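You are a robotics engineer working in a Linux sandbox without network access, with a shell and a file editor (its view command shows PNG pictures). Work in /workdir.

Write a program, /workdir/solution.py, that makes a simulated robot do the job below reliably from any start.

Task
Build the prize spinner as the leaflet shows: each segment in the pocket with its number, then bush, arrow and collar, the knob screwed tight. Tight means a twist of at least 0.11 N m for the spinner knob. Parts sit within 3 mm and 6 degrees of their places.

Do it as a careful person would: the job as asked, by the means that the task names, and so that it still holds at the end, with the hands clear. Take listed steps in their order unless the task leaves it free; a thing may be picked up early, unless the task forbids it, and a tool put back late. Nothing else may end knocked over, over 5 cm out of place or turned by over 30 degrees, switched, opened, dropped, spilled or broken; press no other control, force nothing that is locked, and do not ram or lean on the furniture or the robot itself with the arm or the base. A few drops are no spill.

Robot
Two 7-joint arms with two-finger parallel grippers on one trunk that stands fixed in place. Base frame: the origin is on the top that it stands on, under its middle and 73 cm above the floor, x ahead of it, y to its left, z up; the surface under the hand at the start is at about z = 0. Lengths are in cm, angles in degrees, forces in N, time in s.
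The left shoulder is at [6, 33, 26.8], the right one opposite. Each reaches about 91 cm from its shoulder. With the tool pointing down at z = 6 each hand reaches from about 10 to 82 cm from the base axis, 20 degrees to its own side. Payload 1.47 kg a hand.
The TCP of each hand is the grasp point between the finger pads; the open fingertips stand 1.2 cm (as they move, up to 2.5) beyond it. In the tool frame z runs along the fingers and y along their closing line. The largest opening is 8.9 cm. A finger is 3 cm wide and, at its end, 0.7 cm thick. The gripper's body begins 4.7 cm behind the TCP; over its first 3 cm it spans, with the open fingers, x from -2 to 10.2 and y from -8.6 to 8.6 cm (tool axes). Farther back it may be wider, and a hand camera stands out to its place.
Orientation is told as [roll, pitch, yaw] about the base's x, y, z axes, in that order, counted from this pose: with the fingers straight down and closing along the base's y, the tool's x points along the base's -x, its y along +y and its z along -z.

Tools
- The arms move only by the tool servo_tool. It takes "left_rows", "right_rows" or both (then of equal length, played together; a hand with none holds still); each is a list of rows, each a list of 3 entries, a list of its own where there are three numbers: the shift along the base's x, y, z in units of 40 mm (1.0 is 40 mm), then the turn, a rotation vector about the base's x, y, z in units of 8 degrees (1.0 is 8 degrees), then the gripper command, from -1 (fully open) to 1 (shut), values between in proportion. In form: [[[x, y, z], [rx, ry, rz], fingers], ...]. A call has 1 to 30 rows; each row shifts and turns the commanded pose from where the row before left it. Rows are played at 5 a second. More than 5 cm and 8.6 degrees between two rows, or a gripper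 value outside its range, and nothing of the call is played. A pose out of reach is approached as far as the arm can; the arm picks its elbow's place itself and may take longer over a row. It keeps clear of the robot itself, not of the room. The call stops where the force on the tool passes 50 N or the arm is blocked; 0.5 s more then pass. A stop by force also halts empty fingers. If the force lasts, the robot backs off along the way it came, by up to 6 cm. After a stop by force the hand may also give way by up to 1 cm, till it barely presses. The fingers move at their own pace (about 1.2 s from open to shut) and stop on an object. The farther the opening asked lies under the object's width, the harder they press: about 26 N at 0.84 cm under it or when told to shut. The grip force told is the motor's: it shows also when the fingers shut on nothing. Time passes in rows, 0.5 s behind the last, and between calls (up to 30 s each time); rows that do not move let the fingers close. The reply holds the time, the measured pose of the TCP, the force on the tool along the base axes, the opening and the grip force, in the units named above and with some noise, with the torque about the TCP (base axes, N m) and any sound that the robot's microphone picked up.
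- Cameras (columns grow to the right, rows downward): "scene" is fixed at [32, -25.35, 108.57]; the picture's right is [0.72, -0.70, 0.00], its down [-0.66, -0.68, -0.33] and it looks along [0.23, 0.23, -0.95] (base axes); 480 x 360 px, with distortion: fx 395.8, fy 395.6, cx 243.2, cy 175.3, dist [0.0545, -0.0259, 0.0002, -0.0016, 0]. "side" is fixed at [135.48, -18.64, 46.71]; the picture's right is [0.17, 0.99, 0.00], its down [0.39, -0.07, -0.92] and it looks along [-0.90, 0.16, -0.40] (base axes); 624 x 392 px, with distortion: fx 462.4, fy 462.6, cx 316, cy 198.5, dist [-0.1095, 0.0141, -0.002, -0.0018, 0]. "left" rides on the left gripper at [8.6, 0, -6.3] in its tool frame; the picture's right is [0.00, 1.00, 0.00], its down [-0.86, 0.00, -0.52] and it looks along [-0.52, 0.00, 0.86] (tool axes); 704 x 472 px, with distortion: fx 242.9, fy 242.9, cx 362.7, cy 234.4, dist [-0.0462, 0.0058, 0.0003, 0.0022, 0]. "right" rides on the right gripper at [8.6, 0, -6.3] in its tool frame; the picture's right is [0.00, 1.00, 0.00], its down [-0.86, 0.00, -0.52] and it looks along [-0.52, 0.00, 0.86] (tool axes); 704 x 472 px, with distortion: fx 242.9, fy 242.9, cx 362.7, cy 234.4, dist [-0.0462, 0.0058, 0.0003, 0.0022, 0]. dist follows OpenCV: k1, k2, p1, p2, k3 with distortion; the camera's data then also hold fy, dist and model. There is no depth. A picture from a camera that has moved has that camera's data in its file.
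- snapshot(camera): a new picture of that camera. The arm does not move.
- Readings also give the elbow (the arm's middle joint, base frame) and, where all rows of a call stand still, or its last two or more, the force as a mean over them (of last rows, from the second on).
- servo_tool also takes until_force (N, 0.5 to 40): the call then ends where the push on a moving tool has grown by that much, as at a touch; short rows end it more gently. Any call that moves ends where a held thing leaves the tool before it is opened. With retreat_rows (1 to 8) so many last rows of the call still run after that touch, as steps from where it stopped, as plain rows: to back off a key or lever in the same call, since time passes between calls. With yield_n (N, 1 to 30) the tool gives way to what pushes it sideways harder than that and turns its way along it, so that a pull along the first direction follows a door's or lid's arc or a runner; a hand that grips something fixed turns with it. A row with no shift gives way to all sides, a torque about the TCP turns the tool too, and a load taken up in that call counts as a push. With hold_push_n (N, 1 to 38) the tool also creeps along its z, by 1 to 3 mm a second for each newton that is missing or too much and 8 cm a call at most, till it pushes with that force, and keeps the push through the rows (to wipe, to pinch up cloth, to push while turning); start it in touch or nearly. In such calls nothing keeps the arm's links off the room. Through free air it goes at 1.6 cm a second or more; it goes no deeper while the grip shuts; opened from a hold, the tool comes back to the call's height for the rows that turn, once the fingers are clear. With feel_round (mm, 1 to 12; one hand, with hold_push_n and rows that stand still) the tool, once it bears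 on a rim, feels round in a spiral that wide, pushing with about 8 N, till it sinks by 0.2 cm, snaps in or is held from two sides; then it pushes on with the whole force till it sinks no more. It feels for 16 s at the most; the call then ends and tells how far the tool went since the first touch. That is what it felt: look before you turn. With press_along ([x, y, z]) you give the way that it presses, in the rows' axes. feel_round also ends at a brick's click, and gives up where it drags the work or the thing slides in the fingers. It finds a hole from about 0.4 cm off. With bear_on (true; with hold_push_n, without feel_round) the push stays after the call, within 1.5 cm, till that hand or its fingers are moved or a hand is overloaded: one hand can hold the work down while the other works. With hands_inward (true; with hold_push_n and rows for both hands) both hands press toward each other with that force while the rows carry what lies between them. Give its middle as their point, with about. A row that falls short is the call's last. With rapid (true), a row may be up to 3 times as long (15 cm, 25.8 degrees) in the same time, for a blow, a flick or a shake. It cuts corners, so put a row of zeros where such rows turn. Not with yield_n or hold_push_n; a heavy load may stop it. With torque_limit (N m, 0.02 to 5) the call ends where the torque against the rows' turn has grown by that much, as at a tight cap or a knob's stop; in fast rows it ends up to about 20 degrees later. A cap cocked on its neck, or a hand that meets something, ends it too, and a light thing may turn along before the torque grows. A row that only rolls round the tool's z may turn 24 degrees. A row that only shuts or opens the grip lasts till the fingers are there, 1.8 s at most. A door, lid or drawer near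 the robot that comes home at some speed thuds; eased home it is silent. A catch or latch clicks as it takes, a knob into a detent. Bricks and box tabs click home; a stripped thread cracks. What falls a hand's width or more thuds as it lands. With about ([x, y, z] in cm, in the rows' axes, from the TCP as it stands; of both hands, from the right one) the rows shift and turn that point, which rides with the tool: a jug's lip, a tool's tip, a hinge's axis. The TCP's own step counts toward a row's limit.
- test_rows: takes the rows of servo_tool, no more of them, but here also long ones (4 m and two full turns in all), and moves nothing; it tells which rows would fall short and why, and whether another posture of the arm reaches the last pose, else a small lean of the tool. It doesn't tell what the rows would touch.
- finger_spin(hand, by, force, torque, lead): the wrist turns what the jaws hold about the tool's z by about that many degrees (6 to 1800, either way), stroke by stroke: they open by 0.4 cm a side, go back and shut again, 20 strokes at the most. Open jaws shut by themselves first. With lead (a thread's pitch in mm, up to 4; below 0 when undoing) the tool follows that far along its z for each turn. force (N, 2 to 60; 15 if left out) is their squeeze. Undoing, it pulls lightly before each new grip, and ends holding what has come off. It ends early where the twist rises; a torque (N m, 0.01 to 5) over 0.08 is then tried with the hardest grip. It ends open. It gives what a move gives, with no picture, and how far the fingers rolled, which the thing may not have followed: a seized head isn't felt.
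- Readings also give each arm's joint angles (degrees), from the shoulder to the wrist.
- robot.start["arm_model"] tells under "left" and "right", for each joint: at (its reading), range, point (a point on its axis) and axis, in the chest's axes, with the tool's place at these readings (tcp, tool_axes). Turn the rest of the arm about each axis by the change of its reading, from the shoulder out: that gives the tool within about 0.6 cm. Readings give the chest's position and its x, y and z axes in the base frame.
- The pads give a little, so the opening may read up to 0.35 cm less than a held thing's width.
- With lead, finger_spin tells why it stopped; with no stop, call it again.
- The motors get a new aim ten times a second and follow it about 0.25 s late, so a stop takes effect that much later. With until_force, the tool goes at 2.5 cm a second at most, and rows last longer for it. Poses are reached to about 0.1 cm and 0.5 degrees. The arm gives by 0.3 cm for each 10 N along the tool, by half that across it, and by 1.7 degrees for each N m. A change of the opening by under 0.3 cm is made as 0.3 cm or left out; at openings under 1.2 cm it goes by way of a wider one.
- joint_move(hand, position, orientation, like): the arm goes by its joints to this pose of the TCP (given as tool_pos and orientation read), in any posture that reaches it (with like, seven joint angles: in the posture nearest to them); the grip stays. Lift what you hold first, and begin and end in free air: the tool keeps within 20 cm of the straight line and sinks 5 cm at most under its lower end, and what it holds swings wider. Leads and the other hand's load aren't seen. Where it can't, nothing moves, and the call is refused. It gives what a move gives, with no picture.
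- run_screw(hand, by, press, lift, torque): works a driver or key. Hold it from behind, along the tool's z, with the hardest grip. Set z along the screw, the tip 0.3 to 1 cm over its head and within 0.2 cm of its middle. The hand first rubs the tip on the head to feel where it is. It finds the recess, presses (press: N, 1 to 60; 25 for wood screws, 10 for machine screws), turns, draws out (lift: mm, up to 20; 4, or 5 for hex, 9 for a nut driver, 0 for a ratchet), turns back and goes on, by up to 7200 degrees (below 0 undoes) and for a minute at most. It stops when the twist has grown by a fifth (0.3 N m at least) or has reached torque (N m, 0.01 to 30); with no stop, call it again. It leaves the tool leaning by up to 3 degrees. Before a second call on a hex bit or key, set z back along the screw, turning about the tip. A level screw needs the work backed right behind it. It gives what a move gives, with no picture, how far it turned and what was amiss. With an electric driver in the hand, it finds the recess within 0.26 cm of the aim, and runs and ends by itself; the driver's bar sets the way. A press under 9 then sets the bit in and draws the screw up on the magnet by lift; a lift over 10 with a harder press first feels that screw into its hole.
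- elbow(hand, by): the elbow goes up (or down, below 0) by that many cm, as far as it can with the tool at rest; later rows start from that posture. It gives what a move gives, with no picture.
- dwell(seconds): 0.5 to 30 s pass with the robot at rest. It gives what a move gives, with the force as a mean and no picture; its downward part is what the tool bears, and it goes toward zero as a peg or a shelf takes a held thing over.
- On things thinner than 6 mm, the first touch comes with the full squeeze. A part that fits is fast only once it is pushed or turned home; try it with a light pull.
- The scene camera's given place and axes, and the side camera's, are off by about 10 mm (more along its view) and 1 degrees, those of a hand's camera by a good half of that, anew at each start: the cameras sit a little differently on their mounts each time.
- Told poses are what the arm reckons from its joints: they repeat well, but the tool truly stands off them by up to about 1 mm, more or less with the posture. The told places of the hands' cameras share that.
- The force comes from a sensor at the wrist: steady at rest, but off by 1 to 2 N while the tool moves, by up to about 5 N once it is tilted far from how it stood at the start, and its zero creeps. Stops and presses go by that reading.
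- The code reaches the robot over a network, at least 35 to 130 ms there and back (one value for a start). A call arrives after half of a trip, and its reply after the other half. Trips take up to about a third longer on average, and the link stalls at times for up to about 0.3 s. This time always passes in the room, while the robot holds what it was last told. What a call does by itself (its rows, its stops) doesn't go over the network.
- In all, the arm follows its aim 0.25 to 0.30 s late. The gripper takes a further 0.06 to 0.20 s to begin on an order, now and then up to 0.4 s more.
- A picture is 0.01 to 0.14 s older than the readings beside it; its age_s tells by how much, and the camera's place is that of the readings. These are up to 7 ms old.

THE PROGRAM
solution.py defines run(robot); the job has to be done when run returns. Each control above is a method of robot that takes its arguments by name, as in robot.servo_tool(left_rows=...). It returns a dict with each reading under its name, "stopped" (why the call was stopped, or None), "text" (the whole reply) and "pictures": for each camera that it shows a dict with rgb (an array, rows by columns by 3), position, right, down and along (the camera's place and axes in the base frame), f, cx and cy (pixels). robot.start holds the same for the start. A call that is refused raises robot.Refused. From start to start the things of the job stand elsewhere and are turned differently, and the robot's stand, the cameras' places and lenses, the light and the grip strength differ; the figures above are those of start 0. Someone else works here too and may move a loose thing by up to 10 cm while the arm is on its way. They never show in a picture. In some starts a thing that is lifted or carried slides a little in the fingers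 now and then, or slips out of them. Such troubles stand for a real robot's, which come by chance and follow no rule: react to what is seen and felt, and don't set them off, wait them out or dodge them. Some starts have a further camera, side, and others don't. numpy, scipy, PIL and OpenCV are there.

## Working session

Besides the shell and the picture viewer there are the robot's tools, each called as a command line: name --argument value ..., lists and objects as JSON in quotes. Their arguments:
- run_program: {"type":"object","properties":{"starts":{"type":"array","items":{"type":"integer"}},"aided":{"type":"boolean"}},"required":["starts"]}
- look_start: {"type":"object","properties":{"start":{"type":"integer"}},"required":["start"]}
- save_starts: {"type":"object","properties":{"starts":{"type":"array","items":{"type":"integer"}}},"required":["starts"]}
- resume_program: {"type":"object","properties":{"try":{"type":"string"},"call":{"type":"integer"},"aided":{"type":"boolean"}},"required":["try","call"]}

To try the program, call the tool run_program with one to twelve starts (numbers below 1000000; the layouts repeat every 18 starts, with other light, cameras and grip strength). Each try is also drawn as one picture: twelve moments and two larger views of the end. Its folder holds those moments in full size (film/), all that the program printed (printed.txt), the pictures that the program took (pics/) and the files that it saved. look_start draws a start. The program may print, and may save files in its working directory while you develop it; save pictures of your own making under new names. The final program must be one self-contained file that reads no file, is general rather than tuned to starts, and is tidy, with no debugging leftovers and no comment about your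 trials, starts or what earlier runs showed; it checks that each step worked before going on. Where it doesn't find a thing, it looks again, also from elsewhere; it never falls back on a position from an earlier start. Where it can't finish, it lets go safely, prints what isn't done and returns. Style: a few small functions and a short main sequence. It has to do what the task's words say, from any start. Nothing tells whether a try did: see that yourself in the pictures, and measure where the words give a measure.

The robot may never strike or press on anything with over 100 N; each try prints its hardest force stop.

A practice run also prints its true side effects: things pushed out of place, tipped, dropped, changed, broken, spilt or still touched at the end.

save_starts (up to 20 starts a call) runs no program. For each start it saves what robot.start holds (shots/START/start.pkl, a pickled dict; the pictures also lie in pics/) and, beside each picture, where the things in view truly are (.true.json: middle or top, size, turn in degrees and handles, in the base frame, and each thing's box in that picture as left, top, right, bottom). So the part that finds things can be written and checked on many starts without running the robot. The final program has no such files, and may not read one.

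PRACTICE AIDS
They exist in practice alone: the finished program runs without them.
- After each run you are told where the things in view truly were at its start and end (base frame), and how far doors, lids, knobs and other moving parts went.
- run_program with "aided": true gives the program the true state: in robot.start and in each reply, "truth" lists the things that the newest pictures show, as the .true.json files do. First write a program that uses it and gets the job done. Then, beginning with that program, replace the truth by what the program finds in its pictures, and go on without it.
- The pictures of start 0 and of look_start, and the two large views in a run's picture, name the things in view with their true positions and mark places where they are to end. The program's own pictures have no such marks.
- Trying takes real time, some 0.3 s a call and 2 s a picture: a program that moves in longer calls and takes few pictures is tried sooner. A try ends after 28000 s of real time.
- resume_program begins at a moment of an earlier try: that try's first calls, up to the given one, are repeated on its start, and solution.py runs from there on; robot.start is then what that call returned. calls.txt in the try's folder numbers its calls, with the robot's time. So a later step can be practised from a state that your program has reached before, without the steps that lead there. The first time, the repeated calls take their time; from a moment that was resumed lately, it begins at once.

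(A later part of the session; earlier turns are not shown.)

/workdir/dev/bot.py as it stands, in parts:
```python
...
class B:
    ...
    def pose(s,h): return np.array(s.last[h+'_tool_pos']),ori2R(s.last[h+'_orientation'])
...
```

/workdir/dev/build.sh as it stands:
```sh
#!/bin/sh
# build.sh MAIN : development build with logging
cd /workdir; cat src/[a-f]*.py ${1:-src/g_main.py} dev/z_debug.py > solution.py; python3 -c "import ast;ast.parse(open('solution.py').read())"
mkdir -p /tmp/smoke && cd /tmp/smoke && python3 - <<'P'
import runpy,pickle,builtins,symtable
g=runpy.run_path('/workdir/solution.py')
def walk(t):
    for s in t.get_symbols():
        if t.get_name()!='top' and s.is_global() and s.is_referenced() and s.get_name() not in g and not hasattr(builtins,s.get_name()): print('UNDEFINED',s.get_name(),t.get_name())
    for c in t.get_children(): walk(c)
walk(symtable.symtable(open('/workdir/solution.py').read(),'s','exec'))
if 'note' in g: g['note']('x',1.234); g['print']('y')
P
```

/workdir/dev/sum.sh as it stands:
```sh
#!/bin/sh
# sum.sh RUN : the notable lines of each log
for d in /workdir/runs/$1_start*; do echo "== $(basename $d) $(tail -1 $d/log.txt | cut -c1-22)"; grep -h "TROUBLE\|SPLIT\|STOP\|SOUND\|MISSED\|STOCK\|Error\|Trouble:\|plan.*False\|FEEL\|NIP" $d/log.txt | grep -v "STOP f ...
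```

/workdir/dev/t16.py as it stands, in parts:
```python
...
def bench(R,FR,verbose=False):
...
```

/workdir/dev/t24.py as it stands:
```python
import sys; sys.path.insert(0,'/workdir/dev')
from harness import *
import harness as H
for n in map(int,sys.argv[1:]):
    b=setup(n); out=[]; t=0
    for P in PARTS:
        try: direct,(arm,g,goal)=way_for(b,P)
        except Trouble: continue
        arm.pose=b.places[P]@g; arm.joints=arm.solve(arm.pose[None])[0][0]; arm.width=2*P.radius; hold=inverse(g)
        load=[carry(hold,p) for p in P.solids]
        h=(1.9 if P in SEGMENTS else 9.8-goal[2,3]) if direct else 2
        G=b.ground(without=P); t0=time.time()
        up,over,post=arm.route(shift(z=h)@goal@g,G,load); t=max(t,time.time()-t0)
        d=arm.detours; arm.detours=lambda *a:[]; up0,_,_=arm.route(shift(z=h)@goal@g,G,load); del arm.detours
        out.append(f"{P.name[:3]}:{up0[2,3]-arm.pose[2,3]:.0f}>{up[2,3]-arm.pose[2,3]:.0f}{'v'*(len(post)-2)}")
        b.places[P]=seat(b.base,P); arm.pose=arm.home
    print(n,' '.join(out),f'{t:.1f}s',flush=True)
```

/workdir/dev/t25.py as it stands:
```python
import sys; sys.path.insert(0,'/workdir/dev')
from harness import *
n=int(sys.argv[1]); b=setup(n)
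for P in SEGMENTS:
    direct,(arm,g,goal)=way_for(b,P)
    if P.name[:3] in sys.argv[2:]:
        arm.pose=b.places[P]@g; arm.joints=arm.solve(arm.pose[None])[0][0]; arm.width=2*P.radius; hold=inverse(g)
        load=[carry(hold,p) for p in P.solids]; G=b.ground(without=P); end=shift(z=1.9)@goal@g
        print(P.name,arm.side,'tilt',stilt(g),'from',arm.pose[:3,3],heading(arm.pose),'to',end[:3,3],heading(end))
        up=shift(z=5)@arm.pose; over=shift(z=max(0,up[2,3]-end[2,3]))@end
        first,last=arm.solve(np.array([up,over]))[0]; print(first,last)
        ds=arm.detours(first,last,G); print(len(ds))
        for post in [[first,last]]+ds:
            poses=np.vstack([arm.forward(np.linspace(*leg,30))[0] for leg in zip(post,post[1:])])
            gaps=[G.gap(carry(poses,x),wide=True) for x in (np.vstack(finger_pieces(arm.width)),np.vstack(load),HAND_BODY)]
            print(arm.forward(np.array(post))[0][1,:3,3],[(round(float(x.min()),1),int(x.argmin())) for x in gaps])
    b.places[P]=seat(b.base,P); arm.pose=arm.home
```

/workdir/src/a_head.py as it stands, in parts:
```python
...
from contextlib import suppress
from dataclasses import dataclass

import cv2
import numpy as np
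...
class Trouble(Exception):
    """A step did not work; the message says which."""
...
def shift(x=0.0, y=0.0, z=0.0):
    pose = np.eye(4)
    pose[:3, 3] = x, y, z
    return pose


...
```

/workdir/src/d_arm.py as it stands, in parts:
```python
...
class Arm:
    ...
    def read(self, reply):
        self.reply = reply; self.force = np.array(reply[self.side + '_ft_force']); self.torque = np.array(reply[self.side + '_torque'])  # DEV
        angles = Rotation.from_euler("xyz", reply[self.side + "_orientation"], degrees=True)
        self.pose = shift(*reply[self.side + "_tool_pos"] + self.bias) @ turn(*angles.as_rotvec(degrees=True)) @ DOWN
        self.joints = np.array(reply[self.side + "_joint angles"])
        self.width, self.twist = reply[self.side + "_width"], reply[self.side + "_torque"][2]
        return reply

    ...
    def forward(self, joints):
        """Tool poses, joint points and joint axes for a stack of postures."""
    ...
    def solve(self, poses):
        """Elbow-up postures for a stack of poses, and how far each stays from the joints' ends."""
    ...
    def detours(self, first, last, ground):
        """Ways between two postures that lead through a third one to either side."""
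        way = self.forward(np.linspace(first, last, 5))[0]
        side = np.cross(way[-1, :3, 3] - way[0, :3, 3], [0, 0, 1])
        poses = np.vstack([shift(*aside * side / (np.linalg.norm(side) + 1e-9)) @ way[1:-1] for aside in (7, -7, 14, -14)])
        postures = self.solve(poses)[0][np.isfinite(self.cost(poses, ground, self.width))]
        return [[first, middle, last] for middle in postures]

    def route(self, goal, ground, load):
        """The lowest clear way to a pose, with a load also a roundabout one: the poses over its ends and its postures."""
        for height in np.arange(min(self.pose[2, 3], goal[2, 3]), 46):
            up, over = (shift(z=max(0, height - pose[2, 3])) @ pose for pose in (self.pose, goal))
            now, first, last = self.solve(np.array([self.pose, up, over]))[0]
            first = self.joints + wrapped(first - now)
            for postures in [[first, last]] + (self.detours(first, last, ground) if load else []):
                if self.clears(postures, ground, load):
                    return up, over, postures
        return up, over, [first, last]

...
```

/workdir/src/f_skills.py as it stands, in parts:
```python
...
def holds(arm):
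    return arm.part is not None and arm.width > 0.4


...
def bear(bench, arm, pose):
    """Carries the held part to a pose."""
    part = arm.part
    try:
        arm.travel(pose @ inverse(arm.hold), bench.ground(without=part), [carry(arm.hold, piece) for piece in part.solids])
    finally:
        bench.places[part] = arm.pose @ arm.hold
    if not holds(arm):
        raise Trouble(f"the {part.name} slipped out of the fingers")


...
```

```bash
cd /workdir && python3 - <<'P'
p='src/d_arm.py'; s=open(p).read()
s=s.replace("way = self.forward(np.linspace(first, last, 5))[0]","way = self.forward(np.linspace(first, last, 7))[0]")
s=s.replace("""        poses = np.vstack([shift(*aside * side / (np.linalg.norm(side) + 1e-9)) @ way[1:-1] for aside in (7, -7, 14, -14)])
""","""        side /= np.linalg.norm(side) + 1e-9
        poses = np.vstack([shift(*aside * side) @ way[2:-1] for aside in (4, -4, 8, -8, 13, -13)])
""")
open(p,'w').write(s)
P
(for k in "0 1 2 3 4 5 6 7 8" "9 10 11 12 13 14 15 16 17"; do OMP_NUM_THREADS=1 python3 dev/t24.py $k & done; wait) 2>&1 | sort -n;  python3 dev/t25.py 8 pur
```

```text
0 red:3>2v yel:9>4v blu:2>2 ora:9>1v gre:5>5 pin:3>1v tea:3>2v pur:9>9 bus:4>2v arr:7>1v col:5>1v kno:4>1v 2.1s
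1 red:3>2v yel:9>4v blu:2>2 ora:9>1v gre:5>5 pin:3>1v tea:9>6v pur:9>7v bus:3>2v arr:7>2v col:3>1v kno:2>2 1.7s
2 red:3>2v yel:9>4v blu:5>3v ora:9>2v gre:5>5 pin:3>1v tea:7>5v pur:9>5v bus:5>1v arr:8>1v col:5>1v kno:1>1 1.3s
3 red:3>2v yel:9>4v blu:5>5 ora:3>3 gre:5>5 pin:3>1v tea:2>1v pur:9>4v bus:6>1v arr:7>2v col:1>1 kno:5>1v 1.1s
4 red:3>2v yel:9>4v blu:4>2v ora:9>2v gre:5>5 pin:3>1v tea:2>2 pur:9>5v bus:5>1v arr:7>1v col:3>1v kno:2>2 1.1s
5 red:3>2v yel:9>4v blu:3>2v ora:9>3v gre:5>5 pin:3>1v tea:2>1v pur:5>5 bus:6>1v arr:8>1v col:5>1v kno:2>2 1.1s
6 red:3>2v yel:9>4v blu:2>2 ora:9>2v gre:5>5 pin:3>2v tea:2>2 pur:9>4v bus:6>1v arr:7>2v col:5>1v kno:1>1 1.1s
7 red:3>2v yel:9>4v blu:2>2 ora:9>1v gre:5>5 pin:3>1v tea:2>1v pur:9>6v bus:4>3v arr:7>2v col:5>1v kno:4>1v 1.1s
8 red:3>2v yel:9>4v blu:2>2 ora:9>2v gre:5>5 pin:3>1v tea:2>2 pur:9>9 bus:3>2v arr:7>2v col:5>1v kno:1>1 1.9s
9 red:3>2v yel:9>4v blu:3>1v ora:9>2v gre:5>5 pin:3>1v tea:2>1v pur:9>4v bus:4>4 arr:7>2v col:6>1v kno:4>1v 1.0s
10 red:3>2v yel:9>4v blu:2>2 ora:9>2v gre:5>5 pin:3>1v tea:2>1v pur:9>4v bus:5>3v arr:7>2v col:1>1 kno:2>2 1.1s
11 red:3>2v yel:9>4v blu:3>2v ora:9>2v gre:5>5 pin:3>2v tea:2>1v pur:9>6v bus:5>1v arr:8>1v col:4>2v kno:4>1v 1.0s
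12 red:3>2v yel:9>4v blu:2>2 ora:9>2v gre:5>5 pin:3>1v tea:2>2 pur:9>4v bus:6>1v arr:6>2v col:5>1v kno:4>1v 1.1s
13 red:3>2v yel:9>4v blu:7>7 ora:9>2v gre:5>5 pin:3>1v tea:2>1v pur:9>4v bus:4>3v arr:7>2v col:3>1v kno:4>1v 1.1s
14 red:3>2v yel:9>4v blu:9>4v ora:9>1v gre:5>5 pin:3>1v tea:2>1v pur:9>7v bus:2>1v arr:7>2v col:6>1v kno:4>1v 1.7s
15 red:3>2v yel:9>4v blu:2>2 ora:9>3v gre:5>5 pin:3>3 tea:7>6v pur:9>9 bus:6>1v arr:7>2v col:3>3 kno:4>1v 1.8s
16 red:3>2v yel:9>4v blu:5>5 ora:9>2v gre:5>5 pin:3>2v tea:5>5 pur:9>4v bus:5>1v arr:7>2v col:5>1v kno:2>2 1.1s
17 red:3>2v yel:9>4v blu:2>2 ora:9>1v gre:5>5 pin:3>1v tea:2>1v pur:9>4v bus:4>2v arr:8>1v col:5>1v kno:1>1 1.2s
purple segment left tilt 40 from [81.4  2.8  4.6] -50.00000000000001 to [43.   9.6  7.9] -63.000000000000014
[ 19.1  60.8   0.   59.1  40.4  30.6 -60.8] [  30.3   -0.4    0.   148.2   98.2   20.5 -124.9]
19
[43.   9.6  9.6] [(-0.6, 26), (-2.1, 28), (6.7, 23)]
[72.1  5.1 12.2] [(-0.2, 53), (-2.3, 58), (6.8, 49)]
[65.9  5.8 12.6] [(-0.2, 51), (-2.4, 58), (8.1, 52)]
[59.   7.4 12.4] [(0.2, 49), (-2.3, 57), (8.1, 49)]
[51.6 10.  11.4] [(1.3, 43), (-2.3, 56), (8.5, 59)]
[70.7 -2.7 12.2] [(-0.5, 54), (-2.3, 58), (5.1, 49)]
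[64.5 -2.1 12.6] [(-0.6, 53), (-2.4, 58), (5.1, 46)]
[57.6 -0.4 12.4] [(-0.7, 51), (-2.3, 57), (4.9, 41)]
[50.2  2.2 11.4] [(-0.9, 46), (-2.4, 57), (4.7, 28)]
[72.8  9.1 12.2] [(-0.1, 54), (-2.3, 58), (8.1, 54)]
[66.6  9.7 12.6] [(0.5, 53), (-2.3, 58), (8.2, 52)]
[59.7 11.4 12.4] [(1.0, 51), (-2.3, 57), (7.8, 32)]
[70.  -6.7 12.2] [(-0.7, 55), (-2.3, 58), (5.1, 49)]
[63.8 -6.  12.6] [(-0.8, 54), (-2.4, 58), (4.9, 47)]
[56.9 -4.4 12.4] [(-0.8, 52), (-2.3, 57), (4.8, 43)]
[49.5 -1.8 11.4] [(-1.1, 49), (-2.4, 57), (4.2, 36)]
[ 69.2 -11.6  12.2] [(-0.7, 55), (-2.3, 58), (5.1, 50)]
[ 62.9 -10.9  12.6] [(-0.8, 54), (-2.4, 58), (4.7, 49)]
[56.  -9.3 12.4] [(-1.0, 53), (-2.4, 58), (4.5, 46)]
[48.6 -6.7 11.4] [(-1.2, 51), (-2.4, 57), (4.0, 42)]
```

```bash
cd /workdir && python3 - <<'P'
p='src/d_arm.py'; s=open(p).read()
old=s[s.index("        for height in np.arange(min(self.pose[2, 3], goal[2, 3]), 46):"):s.index("            now, first, last = self.solve(np.array([self.pose, up, over]))[0]")]
new='''        for height, climb in product(np.arange(min(self.pose[2, 3], goal[2, 3]), 46), (0, 4) if load else (0,)):
            up = shift(z=max(0, height - climb - self.pose[2, 3])) @ self.pose
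            over = shift(z=max(0, height + climb - goal[2, 3])) @ goal
'''
s=s.replace(old,new)
open(p,'w').write(s)
p='src/a_head.py'; s=open(p).read()
s=s.replace("from dataclasses import dataclass\n","from dataclasses import dataclass\nfrom itertools import product\n")
open(p,'w').write(s)
p='dev/t24.py'; s=open(p).read()
s=s.replace("""{up0[2,3]-arm.pose[2,3]:.0f}>{up[2,3]-arm.pose[2,3]:.0f}""","""{up[2,3]-arm.pose[2,3]:.0f},{over[2,3]-arm.pose[2,3]:.0f}""")
open(p,'w').write(s)
P
(for k in "0 1 2 3 4 5 6 7 8" "9 10 11 12 13 14 15 16 17"; do OMP_NUM_THREADS=1 python3 dev/t24.py $k & done; wait) 2>&1 | sort -n
```

```text
0 red:2,3v yel:4,4v blu:2,3 ora:1,3v gre:5,5 pin:1,3v tea:2,3v pur:1,9v bus:2,3v arr:1,9v col:1,9v kno:1,9v 2.4s
1 red:2,3v yel:4,4v blu:2,3 ora:1,3v gre:5,5 pin:1,3v tea:6,6v pur:1,9v bus:2,3v arr:2,9v col:1,9v kno:2,2 2.4s
2 red:2,3v yel:4,4v blu:3,3v ora:2,3v gre:5,5 pin:1,3v tea:5,5v pur:5,5v bus:1,9v arr:1,9v col:1,9v kno:1,2 2.3s
3 red:2,3v yel:4,4v blu:5,5 ora:3,3 gre:5,5 pin:1,3v tea:1,3v pur:4,4v bus:1,9v arr:2,9v col:1,2 kno:1,9v 2.0s
4 red:2,3v yel:4,4v blu:2,3v ora:2,3v gre:5,5 pin:1,3v tea:2,3 pur:5,5v bus:1,9v arr:1,9v col:1,9v kno:2,3 2.2s
5 red:2,3v yel:4,4v blu:2,3v ora:3,4v gre:5,5 pin:1,3v tea:1,3v pur:5,5 bus:1,9v arr:1,9v col:1,9v kno:2,2 2.1s
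6 red:2,3v yel:4,4v blu:2,3 ora:2,3v gre:5,5 pin:2,3v tea:2,3 pur:4,4v bus:1,9v arr:2,9v col:1,9v kno:1,2 1.8s
7 red:2,3v yel:4,4v blu:2,3 ora:1,3v gre:5,5 pin:1,3v tea:1,3v pur:1,9v bus:3,3v arr:2,9v col:1,9v kno:1,9v 2.4s
8 red:2,3v yel:4,4v blu:2,3 ora:2,4v gre:5,5 pin:1,3v tea:2,3 pur:1,9v bus:2,9v arr:2,9v col:1,9v kno:1,2 2.4s
9 red:2,3v yel:4,4v blu:1,3v ora:2,3v gre:5,5 pin:1,3v tea:1,3v pur:4,4v bus:4,4 arr:2,9v col:1,9v kno:1,9v 2.1s
10 red:2,3v yel:4,4v blu:2,3 ora:2,3v gre:5,5 pin:1,3v tea:1,3v pur:4,4v bus:3,9v arr:2,9v col:1,2 kno:2,2 2.0s
11 red:2,3v yel:4,4v blu:2,3v ora:2,3v gre:5,5 pin:2,3v tea:1,3v pur:6,6v bus:1,9v arr:1,9v col:2,2v kno:1,9v 2.0s
12 red:2,3v yel:4,4v blu:2,3 ora:2,3v gre:5,5 pin:1,3v tea:2,3 pur:4,4v bus:1,9v arr:2,9v col:1,9v kno:1,9v 2.0s
13 red:2,3v yel:4,4v blu:2,10 ora:2,3v gre:5,5 pin:1,3v tea:1,2v pur:4,4v bus:3,3v arr:2,9v col:1,2v kno:1,9v 2.0s
14 red:2,3v yel:4,4v blu:4,4v ora:1,3v gre:5,5 pin:1,3v tea:1,3v pur:2,10 bus:1,9v arr:2,9v col:1,9v kno:1,9v 3.0s
15 red:2,3v yel:4,4v blu:2,3 ora:3,3v gre:5,5 pin:3,3 tea:6,6v pur:1,9v bus:1,9v arr:2,9v col:3,3 kno:1,9v 2.0s
16 red:2,3v yel:4,4v blu:5,5 ora:2,3v gre:5,5 pin:2,3v tea:5,5 pur:4,4v bus:1,9v arr:2,9v col:1,9v kno:2,3 2.4s
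17 red:2,3v yel:4,4v blu:2,3 ora:1,3v gre:5,5 pin:1,3v tea:1,3v pur:4,4v bus:2,2v arr:1,9v col:1,9v kno:1,2 2.4s
```

```bash
cd /workdir && python3 - <<'P'
p='src/d_arm.py'; s=open(p).read()
s=s.replace("up = shift(z=max(0, height - climb - self.pose[2, 3])) @ self.pose","up = shift(z=max(3 if load else 0, height - climb - self.pose[2, 3])) @ self.pose")
open(p,'w').write(s)
P
(for k in "0 1 2 3 4 5 6 7 8" "9 10 11 12 13 14 15 16 17"; do OMP_NUM_THREADS=1 python3 dev/t24.py $k & done; wait) 2>&1 | sort -n
```

```text
0 red:3,3 yel:3,4v blu:3,3 ora:3,3v gre:3,5v pin:3,3 tea:3,3 pur:3,9v bus:3,3v arr:3,9v col:3,9v kno:3,9v 2.3s
1 red:3,3 yel:3,4v blu:3,3 ora:3,3v gre:3,5v pin:3,3 tea:3,9v pur:3,7v bus:3,3 arr:3,9v col:3,9 kno:3,2 2.0s
2 red:3,3 yel:3,4v blu:3,3v ora:3,3v gre:3,5v pin:3,3 tea:3,6v pur:3,5v bus:3,9v arr:3,9v col:3,9v kno:3,2 1.1s
3 red:3,3 yel:3,4v blu:3,5 ora:3,2v gre:3,5v pin:3,3 tea:3,3 pur:3,4v bus:3,9v arr:3,9v col:3,2 kno:3,9v 0.9s
4 red:3,3 yel:3,4v blu:3,3v ora:3,3v gre:3,5v pin:3,3 tea:3,3 pur:3,5v bus:3,9v arr:3,9v col:3,9 kno:3,3 0.9s
5 red:3,3 yel:3,4v blu:3,3 ora:3,4v gre:3,5v pin:3,3 tea:3,3 pur:3,6 bus:3,9v arr:3,9v col:3,9v kno:3,2 1.1s
6 red:3,3 yel:3,4v blu:3,3 ora:3,3v gre:3,5v pin:3,3 tea:3,3 pur:3,4v bus:3,9v arr:3,9v col:3,9v kno:3,2 0.7s
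7 red:3,3 yel:3,4v blu:3,3 ora:3,3v gre:3,5v pin:3,3 tea:3,3 pur:3,6v bus:3,3v arr:3,9v col:3,9v kno:3,9v 1.0s
8 red:3,3 yel:3,4v blu:3,3 ora:3,4v gre:3,5v pin:3,3 tea:3,3 pur:3,9v bus:3,9 arr:3,9v col:3,9v kno:3,2 2.1s
9 red:3,3 yel:3,4v blu:3,3 ora:3,3v gre:3,5v pin:3,3 tea:3,3 pur:3,4v bus:3,4v arr:3,9v col:3,9v kno:3,9v 0.8s
10 red:3,3 yel:3,4v blu:3,3 ora:3,3v gre:3,5v pin:3,3 tea:3,3 pur:3,4v bus:3,9v arr:3,9v col:3,2 kno:3,2 0.7s
11 red:3,3 yel:3,4v blu:3,3 ora:3,3v gre:3,5v pin:3,3 tea:3,3 pur:3,7v bus:3,9v arr:3,9v col:3,2v kno:3,9v 1.2s
12 red:3,3 yel:3,4v blu:3,3 ora:3,3v gre:3,5v pin:3,3 tea:3,3 pur:3,4v bus:3,9v arr:3,9v col:3,9v kno:3,9v 0.9s
13 red:3,3 yel:3,4v blu:3,8v ora:3,3v gre:3,5v pin:3,3 tea:3,2 pur:3,4v bus:3,3v arr:3,9v col:3,2v kno:3,9v 1.4s
14 red:3,3 yel:3,4v blu:3,4v ora:3,3v gre:3,5v pin:3,3 tea:3,3 pur:3,5v bus:3,9 arr:3,9v col:3,9v kno:3,9v 1.0s
15 red:3,3 yel:3,4v blu:3,3 ora:3,3v gre:3,5v pin:3,3 tea:3,8 pur:3,9v bus:3,9v arr:3,9v col:3,3v kno:3,9v 2.3s
16 red:3,3 yel:3,4v blu:3,5v ora:3,3v gre:3,5v pin:3,3 tea:3,6v pur:3,4v bus:3,9v arr:3,9v col:3,9v kno:3,3 1.2s
17 red:3,3 yel:3,4v blu:3,3 ora:3,3v gre:3,5v pin:3,3 tea:3,3 pur:3,4v bus:3,2v arr:3,9v col:3,9v kno:3,2 0.7s
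```

```bash
cd /workdir && python3 - <<'P'
p='src/f_skills.py'; s=open(p).read()
old='''        bench.places[part] = arm.pose @ arm.hold
    if not holds(arm):
        raise Trouble(f"the {part.name} slipped out of the fingers")
'''
new='''        bench.places[part] = arm.pose @ arm.hold
        if not holds(arm):
            raise Trouble(f"the {part.name} slipped out of the fingers")
'''
assert old in s
s=s.replace(old,new)
open(p,'w').write(s)
P
dev/build.sh && echo ok
```

```text
ok
```

run_program --starts '[75,80,83,84,89,90]' --aided true

```text
start 75: the program ran to its end; ended at 854 s after 556 calls; force stops 0; side effects: none; picture: runs/024_start75/film.png
truly, at the start (base frame, cm): red spinner segment middle [66.5, 13.5, 2.0], turned 6.0 degrees; yellow spinner segment middle [29.5, 2.0, 2.0], turned -8.0 degrees; blue spinner segment middle [80.8, 12.9, 2.0], turned 71.0 degrees; orange spinner segment middle [13.3, -0.8, 1.8], turned -23.0 degrees; green spinner segment middle [66.5, 2.0, 2.0], turned -5.0 degrees; pink spinner segment middle [29.5, 13.5, 2.0], turned 8.0 degrees; teal spinner segment middle [15.5, 15.9, 2.0], turned 16.0 degrees; purple spinner segment middle [77.0, 2.0, 2.0], turned 3.0 degrees; spinner bush middle [32.0, -7.7, 2.0], turned 0.0 degrees; spinner arrow middle [70.7, -7.2, 1.6], turned 0.0 degrees; spinner collar middle [14.4, -11.5, 1.4], turned 124.0 degrees; spinner knob middle [27.5, -10.2, 1.8], turned 21.0 degrees; favour jar lid middle [40.0, 31.5, 8.1], turned 180.0 degrees; kraft party bag middle [24.0, 31.5, 5.9]; favour jar middle [40.0, 31.5, 4.3], turned -180.0 degrees; prize spinner base middle [48.0, 3.8, 4.7], turned 0.0 degrees
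truly, at the end (base frame, cm): red spinner segment middle [48.1, 11.0, 3.4], turned -2.0 degrees; yellow spinner segment middle [52.9, 8.9, 3.4], turned -47.0 degrees; blue spinner segment middle [54.7, 4.1, 3.4], turned -92.0 degrees; orange spinner segment middle [52.7, -0.7, 3.4], turned -136.0 degrees; green spinner segment middle [47.8, -2.6, 3.4], turned 178.0 degrees; pink spinner segment middle [43.1, -0.5, 3.4], turned 134.0 degrees; teal spinner segment middle [41.2, 4.4, 3.4], turned 89.0 degrees; purple spinner segment middle [43.3, 9.1, 3.4], turned 44.0 degrees; spinner bush middle [48.0, 4.2, 4.0], turned -12.0 degrees; spinner arrow middle [49.2, 4.2, 5.8], turned -1.0 degrees; spinner collar middle [48.0, 4.2, 7.0], turned 73.0 degrees; spinner knob middle [48.0, 4.2, 8.5], turned 89.0 degrees; favour jar lid middle [40.0, 31.5, 8.1], turned 180.0 degrees; kraft party bag middle [24.0, 31.5, 5.9]; favour jar middle [40.0, 31.5, 4.3], turned -180.0 degrees
truly, parts that move: car drawer slides from 0 (shut) to 375 (open) mm: 0 at the start, 0 to 0 on the way, 0 at the end; second chair seat turns from 0 (shut) to 360 (open) degrees: 0 at the start, 0 to 0 on the way, 0 at the end

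start 80: the program ran to its end; ended at 867 s after 540 calls; force stops 0; side effects: none; picture: runs/024_start80/film.png
truly, at the start (base frame, cm): red spinner segment middle [66.5, 13.6, 2.0], turned 6.0 degrees; yellow spinner segment middle [29.5, 2.0, 2.0], turned -8.0 degrees; blue spinner segment middle [77.0, 13.6, 2.0], turned 4.0 degrees; orange spinner segment middle [12.5, 2.8, 1.7], turned -139.0 degrees; green spinner segment middle [66.5, 2.1, 2.0], turned -5.0 degrees; pink spinner segment middle [29.5, 13.5, 2.0], turned 8.0 degrees; teal spinner segment middle [16.4, 15.1, 2.0], turned -69.0 degrees; purple spinner segment middle [81.7, 2.4, 2.0], turned 58.0 degrees; spinner bush middle [20.1, -11.2, 2.0], turned -88.0 degrees; spinner arrow middle [70.7, -7.2, 1.6], turned 0.0 degrees; spinner collar middle [25.2, -10.4, 1.4], turned -81.0 degrees; spinner knob middle [14.6, -9.9, 1.8], turned -31.0 degrees; favour jar lid middle [40.0, 31.5, 8.1], turned -180.0 degrees; favour jar middle [40.0, 31.5, 4.3], turned -180.0 degrees; kraft party bag middle [24.0, 31.5, 5.9]; prize spinner base middle [48.0, 3.8, 4.7], turned 0.0 degrees
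truly, at the end (base frame, cm): red spinner segment middle [47.9, 11.0, 3.4], turned 0.0 degrees; yellow spinner segment middle [52.7, 9.0, 3.4], turned -45.0 degrees; blue spinner segment middle [54.8, 4.2, 3.4], turned -90.0 degrees; orange spinner segment middle [52.8, -0.5, 3.4], turned -135.0 degrees; green spinner segment middle [48.0, -2.6, 3.4], turned -179.0 degrees; pink spinner segment middle [43.2, -0.5, 3.4], turned 135.0 degrees; teal spinner segment middle [41.2, 4.3, 3.4], turned 90.0 degrees; purple spinner segment middle [43.2, 9.0, 3.4], turned 45.0 degrees; spinner bush middle [48.0, 4.2, 4.0], turned -70.0 degrees; spinner arrow middle [49.2, 4.3, 5.8], turned 0.0 degrees; spinner collar middle [48.0, 4.3, 7.0], turned -81.0 degrees; spinner knob middle [48.0, 4.2, 8.5], turned 33.0 degrees; favour jar lid middle [40.0, 31.5, 8.1], turned -180.0 degrees; kraft party bag middle [24.0, 31.5, 5.9]; favour jar middle [40.0, 31.5, 4.3], turned -180.0 degrees

start 83: the program ran to its end; ended at 934 s after 588 calls; force stops 0; side effects: none; picture: runs/024_start83/film.png
truly, at the start (base frame, cm): red spinner segment middle [66.5, 13.6, 2.0], turned 6.0 degrees; yellow spinner segment middle [29.5, 2.0, 2.0], turned -8.0 degrees; blue spinner segment middle [77.8, 10.2, 2.0], turned -101.0 degrees; orange spinner segment middle [16.9, 1.3, 2.0], turned -4.0 degrees; green spinner segment middle [66.5, 2.1, 2.0], turned -5.0 degrees; pink spinner segment middle [29.5, 13.5, 2.0], turned 8.0 degrees; teal spinner segment middle [19.0, 13.5, 2.0], turned -6.0 degrees; purple spinner segment middle [83.5, -1.3, 1.8], turned 86.0 degrees; spinner bush middle [25.2, -5.6, 2.0], turned -177.0 degrees; spinner arrow middle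 [69.1, -14.6, 1.4], turned -122.0 degrees; spinner collar middle [19.7, -13.3, 1.1], turned -7.0 degrees; spinner knob middle [24.4, -11.4, 1.8], turned 125.0 degrees; favour jar lid middle [40.0, 31.5, 8.1], turned -180.0 degrees; favour jar middle [40.0, 31.5, 4.3], turned -180.0 degrees; leaflet middle [66.2, 31.2, 13.3], turned -1.0 degrees; kraft party bag middle [24.0, 31.5, 5.9]
truly, at the end (base frame, cm): red spinner segment middle [48.0, 11.1, 3.4], turned 0.0 degrees; yellow spinner segment middle [52.8, 9.1, 3.4], turned -46.0 degrees; blue spinner segment middle [54.8, 4.3, 3.4], turned -90.0 degrees; orange spinner segment middle [52.8, -0.5, 3.4], turned -135.0 degrees; green spinner segment middle [48.1, -2.5, 3.4], turned -180.0 degrees; pink spinner segment middle [43.2, -0.5, 3.4], turned 135.0 degrees; teal spinner segment middle [41.3, 4.3, 3.4], turned 90.0 degrees; purple spinner segment middle [43.2, 9.0, 3.4], turned 45.0 degrees; spinner bush middle [48.0, 4.3, 4.0], turned -175.0 degrees; spinner arrow middle [49.2, 4.3, 5.8], turned 0.0 degrees; spinner collar middle [48.0, 4.3, 7.0], turned 49.0 degrees; spinner knob middle [48.0, 4.3, 8.5], turned -159.0 degrees; favour jar lid middle [40.0, 31.5, 8.1], turned -180.0 degrees; kraft party bag middle [24.0, 31.5, 5.9]; favour jar middle [40.0, 31.5, 4.3], turned -180.0 degrees

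start 84: the program ran to its end; ended at 464 s after 363 calls; force stops 0; side effects: none; picture: runs/024_start84/film.png
truly, at the start (base frame, cm): red spinner segment middle [66.5, 13.5, 2.0], turned 6.0 degrees; yellow spinner segment middle [29.5, 2.0, 2.0], turned -8.0 degrees; blue spinner segment middle [77.0, 13.5, 2.0], turned 4.0 degrees; orange spinner segment middle [19.0, 2.0, 2.0], turned 7.0 degrees; green spinner segment middle [66.5, 2.0, 2.0], turned -5.0 degrees; pink spinner segment middle [29.5, 13.5, 2.0], turned 8.0 degrees; teal spinner segment middle [13.5, 16.2, 1.9], turned 18.0 degrees; purple spinner segment middle [77.0, 2.0, 2.0], turned 3.0 degrees; spinner bush middle [32.0, -7.7, 2.0], turned 0.0 degrees; spinner arrow middle [75.7, -13.3, 1.4], turned 1.0 degrees; spinner collar middle [25.7, -6.0, 1.4], turned 91.0 degrees; spinner knob middle [24.6, -12.3, 1.8], turned -27.0 degrees; favour jar lid middle [40.0, 31.5, 8.1], turned 180.0 degrees; kraft party bag middle [24.0, 31.5, 5.9]; favour jar middle [40.0, 31.5, 4.3], turned -180.0 degrees; prize spinner base middle [48.0, 3.8, 4.7], turned 0.0 degrees
truly, at the end (base frame, cm): red spinner segment middle [48.0, 11.0, 3.4], turned -1.0 degrees; yellow spinner segment middle [52.8, 9.1, 3.4], turned -45.0 degrees; blue spinner segment middle [54.8, 4.3, 3.4], turned -90.0 degrees; orange spinner segment middle [52.8, -0.4, 3.4], turned -135.0 degrees; green spinner segment middle [48.0, -2.5, 3.4], turned 179.0 degrees; pink spinner segment middle [43.2, -0.5, 3.4], turned 135.0 degrees; teal spinner segment middle [41.3, 4.3, 3.4], turned 90.0 degrees; purple spinner segment middle [43.2, 9.0, 3.4], turned 45.0 degrees; spinner bush middle [48.0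, 4.3, 4.0], turned 2.0 degrees; spinner arrow middle [75.7, -13.3, 1.4], turned 1.0 degrees; spinner collar middle [25.7, -6.0, 1.4], turned 91.0 degrees; spinner knob middle [24.6, -12.3, 1.8], turned -27.0 degrees; spinner kit board middle [48.0, 3.3, 0.5], turned 0.0 degrees; prize spinner base middle [48.0, 3.8, 4.7], turned 0.0 degrees; favour jar lid middle [40.0, 31.5, 8.1], turned 180.0 degrees; kraft party bag middle [24.0, 31.5, 5.9]

start 89: the program ran to its end; ended at 901 s after 588 calls; force stops 0; side effects: none; picture: runs/024_start89/film.png
truly, at the start (base frame, cm): red spinner segment middle [66.5, 13.5, 2.0], turned 6.0 degrees; yellow spinner segment middle [29.5, 2.0, 2.0], turned -8.0 degrees; blue spinner segment middle [77.0, 13.5, 2.0], turned 4.0 degrees; orange spinner segment middle [16.0, 2.2, 2.0], turned -4.0 degrees; green spinner segment middle [66.5, 2.0, 2.0], turned -5.0 degrees; pink spinner segment middle [29.5, 13.5, 2.0], turned 8.0 degrees; teal spinner segment middle [19.0, 13.5, 2.0], turned -6.0 degrees; purple spinner segment middle [77.0, 2.0, 2.0], turned 3.0 degrees; spinner bush middle [21.2, -14.1, 1.5], turned -81.0 degrees; spinner arrow middle [76.1, -14.9, 1.4], turned -86.0 degrees; spinner collar middle [28.9, -12.6, 1.4], turned -141.0 degrees; spinner knob middle [14.2, -10.1, 1.8], turned 179.0 degrees; favour jar lid middle [40.0, 31.5, 8.1], turned 180.0 degrees; favour jar middle [40.0, 31.5, 4.3], turned -180.0 degrees; prize spinner base middle [48.0, 3.8, 4.7], turned 0.0 degrees; spinner kit board middle [48.0, 3.3, 0.5], turned 0.0 degrees
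truly, at the end (base frame, cm): red spinner segment middle [48.0, 11.0, 3.4], turned 0.0 degrees; yellow spinner segment middle [52.8, 9.0, 3.4], turned -45.0 degrees; blue spinner segment middle [54.8, 4.2, 3.4], turned -90.0 degrees; orange spinner segment middle [52.8, -0.6, 3.4], turned -135.0 degrees; green spinner segment middle [48.0, -2.5, 3.4], turned -180.0 degrees; pink spinner segment middle [43.3, -0.5, 3.4], turned 134.0 degrees; teal spinner segment middle [41.3, 4.2, 3.4], turned 90.0 degrees; purple spinner segment middle [43.3, 9.0, 3.4], turned 45.0 degrees; spinner bush middle [48.1, 4.3, 4.0], turned 175.0 degrees; spinner arrow middle [49.3, 4.3, 5.8], turned 0.0 degrees; spinner collar middle [48.0, 4.2, 7.0], turned -149.0 degrees; spinner knob middle [48.0, 4.3, 8.5], turned -87.0 degrees; favour jar lid middle [40.0, 31.5, 8.1], turned 180.0 degrees; kraft party bag middle [24.0, 31.5, 5.9]; favour jar middle [40.0, 31.5, 4.3], turned -180.0 degrees

start 90: the program ran to its end; ended at 1093 s after 698 calls; force stops 0; side effects: none; picture: runs/024_start90/film.png
truly, at the start (base frame, cm): red spinner segment middle [66.5, 13.5, 2.0], turned 6.0 degrees; yellow spinner segment middle [29.5, 2.0, 2.0], turned -8.0 degrees; blue spinner segment middle [77.0, 13.5, 2.0], turned 4.0 degrees; orange spinner segment middle [19.0, 2.0, 2.0], turned 7.0 degrees; green spinner segment middle [66.5, 2.0, 2.0], turned -5.0 degrees; pink spinner segment middle [29.5, 13.5, 2.0], turned 8.0 degrees; teal spinner segment middle [17.3, 13.4, 2.0], turned -158.0 degrees; purple spinner segment middle [79.8, 1.7, 2.0], turned 88.0 degrees; spinner bush middle [12.4, -7.1, 1.0], turned -85.0 degrees; spinner arrow middle [75.2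, -14.1, 1.4], turned -32.0 degrees; spinner collar middle [25.0, -12.6, 1.4], turned -112.0 degrees; spinner knob middle [19.3, -8.7, 1.8], turned 101.0 degrees; favour jar lid middle [40.0, 31.5, 8.1], turned 180.0 degrees; favour jar middle [40.0, 31.5, 4.3], turned -180.0 degrees; leaflet middle [69.6, 30.7, 13.3], turned 1.0 degrees; kraft party bag middle [24.0, 31.5, 5.9]
truly, at the end (base frame, cm): red spinner segment middle [47.8, 10.9, 3.4], turned 0.0 degrees; yellow spinner segment middle [52.6, 8.9, 3.4], turned -45.0 degrees; blue spinner segment middle [54.7, 4.1, 3.4], turned -90.0 degrees; orange spinner segment middle [52.6, -0.6, 3.4], turned -135.0 degrees; green spinner segment middle [47.9, -2.6, 3.4], turned 180.0 degrees; pink spinner segment middle [43.1, -0.7, 3.4], turned 135.0 degrees; teal spinner segment middle [41.0, 4.0, 3.4], turned 90.0 degrees; purple spinner segment middle [43.1, 8.8, 3.4], turned 45.0 degrees; spinner bush middle [47.8, 4.1, 4.0], turned -76.0 degrees; spinner arrow middle [49.0, 4.1, 5.8], turned 0.0 degrees; spinner collar middle [47.8, 4.1, 7.0], turned -121.0 degrees; spinner knob middle [47.9, 4.1, 8.5], turned -175.0 degrees; favour jar lid middle [40.0, 31.5, 8.1], turned 180.0 degrees; kraft party bag middle [24.0, 31.5, 5.9]; favour jar middle [40.0, 31.5, 4.3], turned -180.0 degrees
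```

```bash
cd /workdir && dev/sum.sh 024 170 12; echo; tail -32 runs/024_start84/log.txt | cut -c1-170
```

```text
== 024_start75 [854s #556 p158] end [
[203s #147 p42] plan orange segment right False tilt 40 [ 0.23 -0.71  3.68] [26.89  0.43  0.9 ] 0.0
[552s #426 p124] plan collar right False tilt 20 [-0.34  0.    3.08] [25.13 -5.65  0.89] 0.0
[834s #539 p153] NIP [0.11 0.12 0.16 0.17] ([48.0, 4.2, 8.5], 89.0, 0) ([48.0, 3.7, 4.7], -1.0, 0)
== 024_start80 [867s #540 p152] end [
[595s #440 p128] plan knob right False tilt 10 [0.03 0.1  2.95] [27.14 -7.55  0.83] 0.0
[840s #518 p145] NIP [0.04 0.11 0.16 0.14 0.16 0.15] ([48.0, 4.2, 8.5], 33.0, 0) ([48.0, 3.7, 4.7], 0.0, 0)
== 024_start83 [934s #588 p169] end [
[82s #53 p15] STOCK wrong collar [19.7, -13.3, 1.1] [ 73.41 -11.35   0.27]
[383s #290 p85] plan purple segment left False tilt 50 [1.2  0.   3.59] [69.08  0.62  0.9 ] 0.0
[623s #458 p135] plan collar right False tilt 60 [-0.43  1.33  2.7 ] [37.12 -7.58  1.06] 10.0
[913s #571 p164] NIP [0.14 0.15 0.17] ([48.0, 4.3, 8.5], -159.0, 0) ([48.0, 3.8, 4.7], 0.0, 0)
== 024_start84 [464s #363 p102] end [
ZeroDivisionError: integer division or modulo by zero
== 024_start89 [901s #588 p168] end [
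[461s #360 p105] plan bush right False tilt 30 [1.1  0.36 3.1 ] [37.19 -7.63  0.89] 0.0
[476s #370 p107] SPLIT [ 33.5 -19.    2.5 166.3  29.2  45.6 157.8] [  25.53    8.55    0.    139.81   45.35   44.06 -131.  ]
[640s #487 p142] plan knob right False tilt 10 [0.08 0.06 2.95] [27.16 -7.63  0.83] 0.0
[881s #571 p163] NIP [0.12 0.15 0.17] ([48.0, 4.3, 8.5], -87.0, 0) ([48.0, 3.8, 4.7], 0.0, 0)
== 024_start90 [1092s #698 p191] end 
[420s #329 p93] plan bush right False tilt 120 [-2.21  0.    0.52] [25.1  -1.52  1.99] 90.0
[448s #352 p98] plan bush right False tilt 80 [-2.07  0.67  1.48] [37.15 -7.51  1.44] 30.0
[605s #464 p130] STOP servo_tool stopped in row 3 (right hand): it sank and bears again, or is held from two sides; the commanded pose is now the measured one
[605s #464 p130] FEEL stopped in row 3 (right hand): it sank and bears again, or is held from two sides; the commanded pose is now the measured one [-0.13 -0.2  -0.22] n 
[839s #544 p151] NIP [0.1  0.09 0.14 0.15 0.17] ([47.9, 4.1, 8.5], -175.0, 0) ([47.9, 3.6, 4.7], 0.0, 0)
[862s #564 p158] TROUBLE no hand can get at the teal segment; trying again
[883s #576 p161] TROUBLE no hand can get at the teal segment; trying again
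[903s #588 p164] TROUBLE no hand can get at the teal segment; trying again
[924s #600 p167] TROUBLE no hand can get at the teal segment; trying again
[945s #612 p170] TROUBLE no hand can get at the teal segment; trying again
[965s #624 p173] TROUBLE no hand can get at the teal segment; trying again
[986s #636 p176] TROUBLE no hand can get at the teal segment; trying again

[426s #334 p93] pre 0.79 [-0.01 -0.03 -0.  ]
[430s #338 p94] picked 2.15 0.73 [-0.02  0.01  2.77] [-0.    0.    2.81] [-0.15 -0.14  0.06] TRUE ([0.0, -0.0, 1.7], 0)
[435s #343 p95] align 0.68 0.68 hold change [-0.05 -0.    0.05] [-0.  0.  0.] TRUE ([0.0, 0.1, 1.7], 0)
[435s #343 p95]    base 0.94 [47.96  4.27  0.91] [-0.05  0.08  0.02]
[435s #343 p95]    miss [-0.05 -0.02] [-0.01  0.32 -0.  ]
[444s #345 p95] lower -0.04 [-0.3 -0.2  0.8] [ 0.01  0.02 -0.01] False
[445s #346 p95] lower -0.05 [-1.2 -0.9  3.6] [-0.02  0.03 -0.01] False
[456s #356 p99] recognise bush 0.9 [47.96  4.27  2.81] 0.49
[456s #356 p99]    base 0.91 [47.94  4.27  0.9 ] [-0.05  0.06  0.01]
[456s #356 p99] seated bush [ 0.02 -0.01 -0.09] [-0.12  0.39  0.26]
[464s #363 p102] recognise arrow 0.91 [ 74.46 -13.03   0.69] 26.52
[464s #363 p102] Traceback (most recent call last):
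  File "solution.py", line 1372, in run
    try: _run(Spy(robot))
         ~~~~^^^^^^^^^^^^
  File "solution.py", line 1319, in run
    install(bench, to_do[0])
    ~~~~~~~^^^^^^^^^^^^^^^^^
  File "solution.py", line 1293, in install
    take_to_seat(bench, part)
    ~~~~~~~~~~~~^^^^^^^^^^^^^
  File "solution.py", line 1206, in take_to_seat
    direct, (arm, grasp, goal) = way_for(bench, part)
                                 ~~~~~~~^^^^^^^^^^^^^
  File "solution.py", line 1198, in way_for
    way = plan(bench, part, free_spots(bench, part), range(-170, 181, 10) if part in ROUND else range(-40, 61, 10))
  File "solution.py", line 990, in plan
    order, goal = (index.ravel() for index in np.meshgrid(np.argsort(costs)[:max(12, 400 // len(goals))],
                                                                                     ~~~~^^~~~~~~~~~~~
ZeroDivisionError: integer division or modulo by zero

[464s #363 p102] end [('red', [48.0, 11.0, 3.4], -1.0, 0), ('yellow', [52.8, 9.1, 3.4], -45.0, 0), ('blue', [54.8, 4.3, 3.4], -90.0, 0), ('orange', [52.8, -0.4, 3.4], -13
```

```bash
cd /workdir && grep -n "" runs/024_start90/log.txt | sed -n '/NIP/,$p' | cut -c1-150 | head -48; grep "teal\|FEEL" runs/024_start90/log.txt | head -8 | cut -c1-150; grep -B12 -A12 "FEEL" runs/024_start90/log.txt | cut -c1-190
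```

```text
228:[839s #544 p151] NIP [0.1  0.09 0.14 0.15 0.17] ([47.9, 4.1, 8.5], -175.0, 0) ([47.9, 3.6, 4.7], 0.0, 0)
229:[850s #554 p154] recognise knob 0.71 [47.83  4.06  7.41] 2.47
230:[850s #554 p154]    base 0.89 [47.89  4.05  0.93] [0.05 0.03 0.12]
231:[850s #554 p154] seated knob [-0.06  0.01 -0.13] [  1.14  -2.96 130.72]
232:[857s #559 p156]    base 0.84 [47.88  4.06  0.92] [0.08 0.07 0.14]
233:[857s #559 p156] overall arrow 0.91
234:[857s #559 p156] seated arrow [-0.06 -0.03 -0.09] [-1.14 -0.05  0.11]
235:[857s #559 p156] overall purple segment 0.9
236:[857s #559 p156] seated purple segment [0.03 0.02 0.2 ] [-3.25 -3.37  0.13]
237:[857s #559 p156] overall teal segment 0.92
238:[857s #559 p156] seated teal segment [ 0.25  0.06 -0.2 ] [ 0.21 -0.48 -0.81]
239:[857s #559 p156] overall pink segment 0.79
240:[857s #559 p156] seated pink segment [ 0.05 -0.05 -0.01] [-0.85 -0.35  0.05]
241:[857s #559 p156] overall green segment 0.89
242:[857s #559 p156] seated green segment [-0.01 -0.01  0.  ] [-0.48  1.82  0.1 ]
243:[857s #559 p156] overall orange segment 0.88
244:[857s #559 p156] seated orange segment [-0.   -0.03  0.  ] [ 0.02 -0.01  0.21]
245:[857s #559 p156] overall blue segment 0.88
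246:[857s #559 p156] seated blue segment [-0.01 -0.03 -0.06] [ 1.53 -0.95  0.06]
247:[857s #559 p156] overall yellow segment 0.93
248:[857s #559 p156] seated yellow segment [ 0.01  0.08 -0.09] [-0.74  1.03  0.29]
249:[857s #559 p156] overall red segment 0.86
250:[857s #559 p156] seated red segment [-0.01  0.05 -0.09] [ 1.11  0.64 -0.06]
251:[862s #564 p158] recognise teal segment 0.84 [41.22  3.94  2.67] 6.23
252:[862s #564 p158]    base 0.9 [47.87  4.05  0.93] [ 0.04 -0.04  0.11]
253:[862s #564 p158] seated teal segment [0.09 0.1  0.35] [ 0.72 -6.14 -0.5 ]
254:[862s #564 p158] TROUBLE no hand can get at the teal segment; trying again
255:[872s #569 p159] find_base 0.86 [47.94  4.04  1.1 ] 0.19
256:[883s #576 p161] recognise teal segment 0.88 [41.21  3.94  2.72] 6.45
257:[883s #576 p161]    base 0.89 [47.84  4.06  0.94] [-0.01 -0.04  0.13]
258:[883s #576 p161] seated teal segment [0.08 0.11 0.39] [ 0.43 -6.4  -0.47]
259:[883s #576 p161] TROUBLE no hand can get at the teal segment; trying again
260:[892s #581 p162] find_base 0.85 [47.92  4.07  1.08] 0.21
261:[903s #588 p164] recognise teal segment 0.87 [41.22  3.93  2.68] 5.84
262:[903s #588 p164]    base 0.89 [47.86  4.05  0.95] [ 0.02 -0.06  0.12]
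263:[903s #588 p164] seated teal segment [0.09 0.1  0.34] [ 0.24 -5.78 -0.49]
264:[903s #588 p164] TROUBLE no hand can get at the teal segment; trying again
265:[913s #593 p165] find_base 0.85 [47.94  4.07  1.08] 0.2
266:[924s #600 p167] recognise teal segment 0.88 [41.22  3.93  2.68] 5.87
267:[924s #600 p167]    base 0.91 [47.85  4.05  0.93] [ 0.03 -0.07  0.1 ]
268:[924s #600 p167] seated teal segment [0.08 0.1  0.36] [ 0.39 -5.79 -0.47]
269:[924s #600 p167] TROUBLE no hand can get at the teal segment; trying again
270:[934s #605 p168] find_base 0.86 [47.92  4.07  1.06] 0.16
271:[945s #612 p170] recognise teal segment 0.83 [41.21  3.94  2.67] 5.9
272:[945s #612 p170]    base 0.89 [47.86  4.05  0.95] [ 0.07 -0.09  0.12]
273:[945s #612 p170] seated teal segment [0.1  0.09 0.33] [ 0.33 -5.8  -0.62]
274:[945s #612 p170] TROUBLE no hand can get at the teal segment; trying again
275:[954s #617 p171] find_base 0.85 [47.92  4.09  1.06] 0.22
[328s #254 p71] recognise teal segment 0.95 [17.2  13.59  0.91] 0.14
[328s #254 p71] plan teal segment left True tilt 20 [0.42 0.3  3.69] [41.43  4.22  2.3 ] 0.0
[362s #281 p78] recognise teal segment 0.77 [41.26  4.23  2.31] 3.19
[362s #281 p78] seated teal segment [0.17 0.   0.03] [ 0.91 -2.94 -1.14]
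[404s #315 p88] overall teal segment 0.86
[404s #315 p88] seated teal segment [ 0.13  0.03 -0.03] [ 0.39 -1.21 -0.69]
[605s #464 p130] FEEL stopped in row 3 (right hand): it sank and bears again, or is held from two sides; the commanded pose is now the measured one [-
[857s #559 p156] overall teal segment 0.92
[590s #456 p127] align 0.78 0.78 hold change [-0.03  0.01  0.03] [ 0.    0.   -0.07] TRUE ([-0.1, 0.1, 2.2], 2)
[590s #456 p127]    base 0.9 [48.    4.32  0.91] [0.03 0.12 0.01]
[590s #456 p127]    miss [0.09 0.02] [-0.   -0.05 -0.  ]
[592s #458 p128] align 0.78 0.78 hold change [-0.03 -0.    0.03] [ 0.    0.   -0.03] TRUE ([-0.1, 0.0, 2.2], 2)
[592s #458 p128]    base 0.9 [47.97  4.33  0.91] [0.05 0.12 0.02]
[592s #458 p128]    miss [0.09 0.01] [ 0.01 -0.03 -0.  ]
[593s #460 p129] align 0.8 0.8 hold change [-0.01  0.01  0.02] [ 0.    0.   -0.01] TRUE ([-0.1, 0.1, 2.2], 2)
[593s #460 p129]    base 0.9 [47.97  4.33  0.91] [0.07 0.1  0.02]
[593s #460 p129]    miss [ 0.   -0.02] [ 0.02 -0.06 -0.  ]
[596s #461 p129] lower 0.71 [-0.5 -0.6  0.7] [0.02 0.02 0.01] True
[598s #462 p129] lower 0.65 [-0.6 -0.5  0. ] [0.01 0.   0.01] True
[605s #464 p130] STOP servo_tool stopped in row 3 (right hand): it sank and bears again, or is held from two sides; the commanded pose is now the measured one
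[605s #464 p130] FEEL stopped in row 3 (right hand): it sank and bears again, or is held from two sides; the commanded pose is now the measured one [-0.13 -0.2  -0.22] n about the tool's z o
[615s #473 p133] recognise collar 0.73 [47.94  4.23  6.46] 0.52
[615s #473 p133]    base 0.9 [47.89  4.18  0.93] [0.   0.05 0.12]
[615s #473 p133] seated collar [ 0.04  0.05 -0.07] [   0.13    0.79 -177.79]
[624s #480 p136] recognise knob 0.86 [19.29 -8.64  0.84] 3.56
[624s #480 p136] plan knob left True tilt 0 [ 0.   -0.    2.74] [47.89  4.18  7.45] 0.0
[634s #486 p137] pre 0.94 [-0.05 -0.15  0.  ]
[638s #490 p138] picked 3.19 0.78 [0.05 0.04 2.72] [-0.    0.    2.74] [ 0.09  0.07 -1.11] TRUE ([-0.0, -0.1, 1.8], 0)
[643s #495 p139] align 0.73 0.73 hold change [ 0.06  0.03 -0.06] [ 0.   -0.   -0.48] TRUE ([0.1, -0.1, 1.8], 0)
[643s #495 p139]    base 0.91 [47.9   4.08  0.91] [0.03 0.07 0.1 ]
[643s #495 p139]    miss [-0.04 -0.05] [-0.2   0.43  0.  ]
[644s #497 p140] align 0.69 0.69 hold change [ 0.05  0.02 -0.05] [-0.   -0.01 -0.55] TRUE ([0.1, -0.0, 1.8], 0)
[644s #497 p140]    base 0.9 [47.9   4.06  0.93] [0.02 0.08 0.1 ]
```

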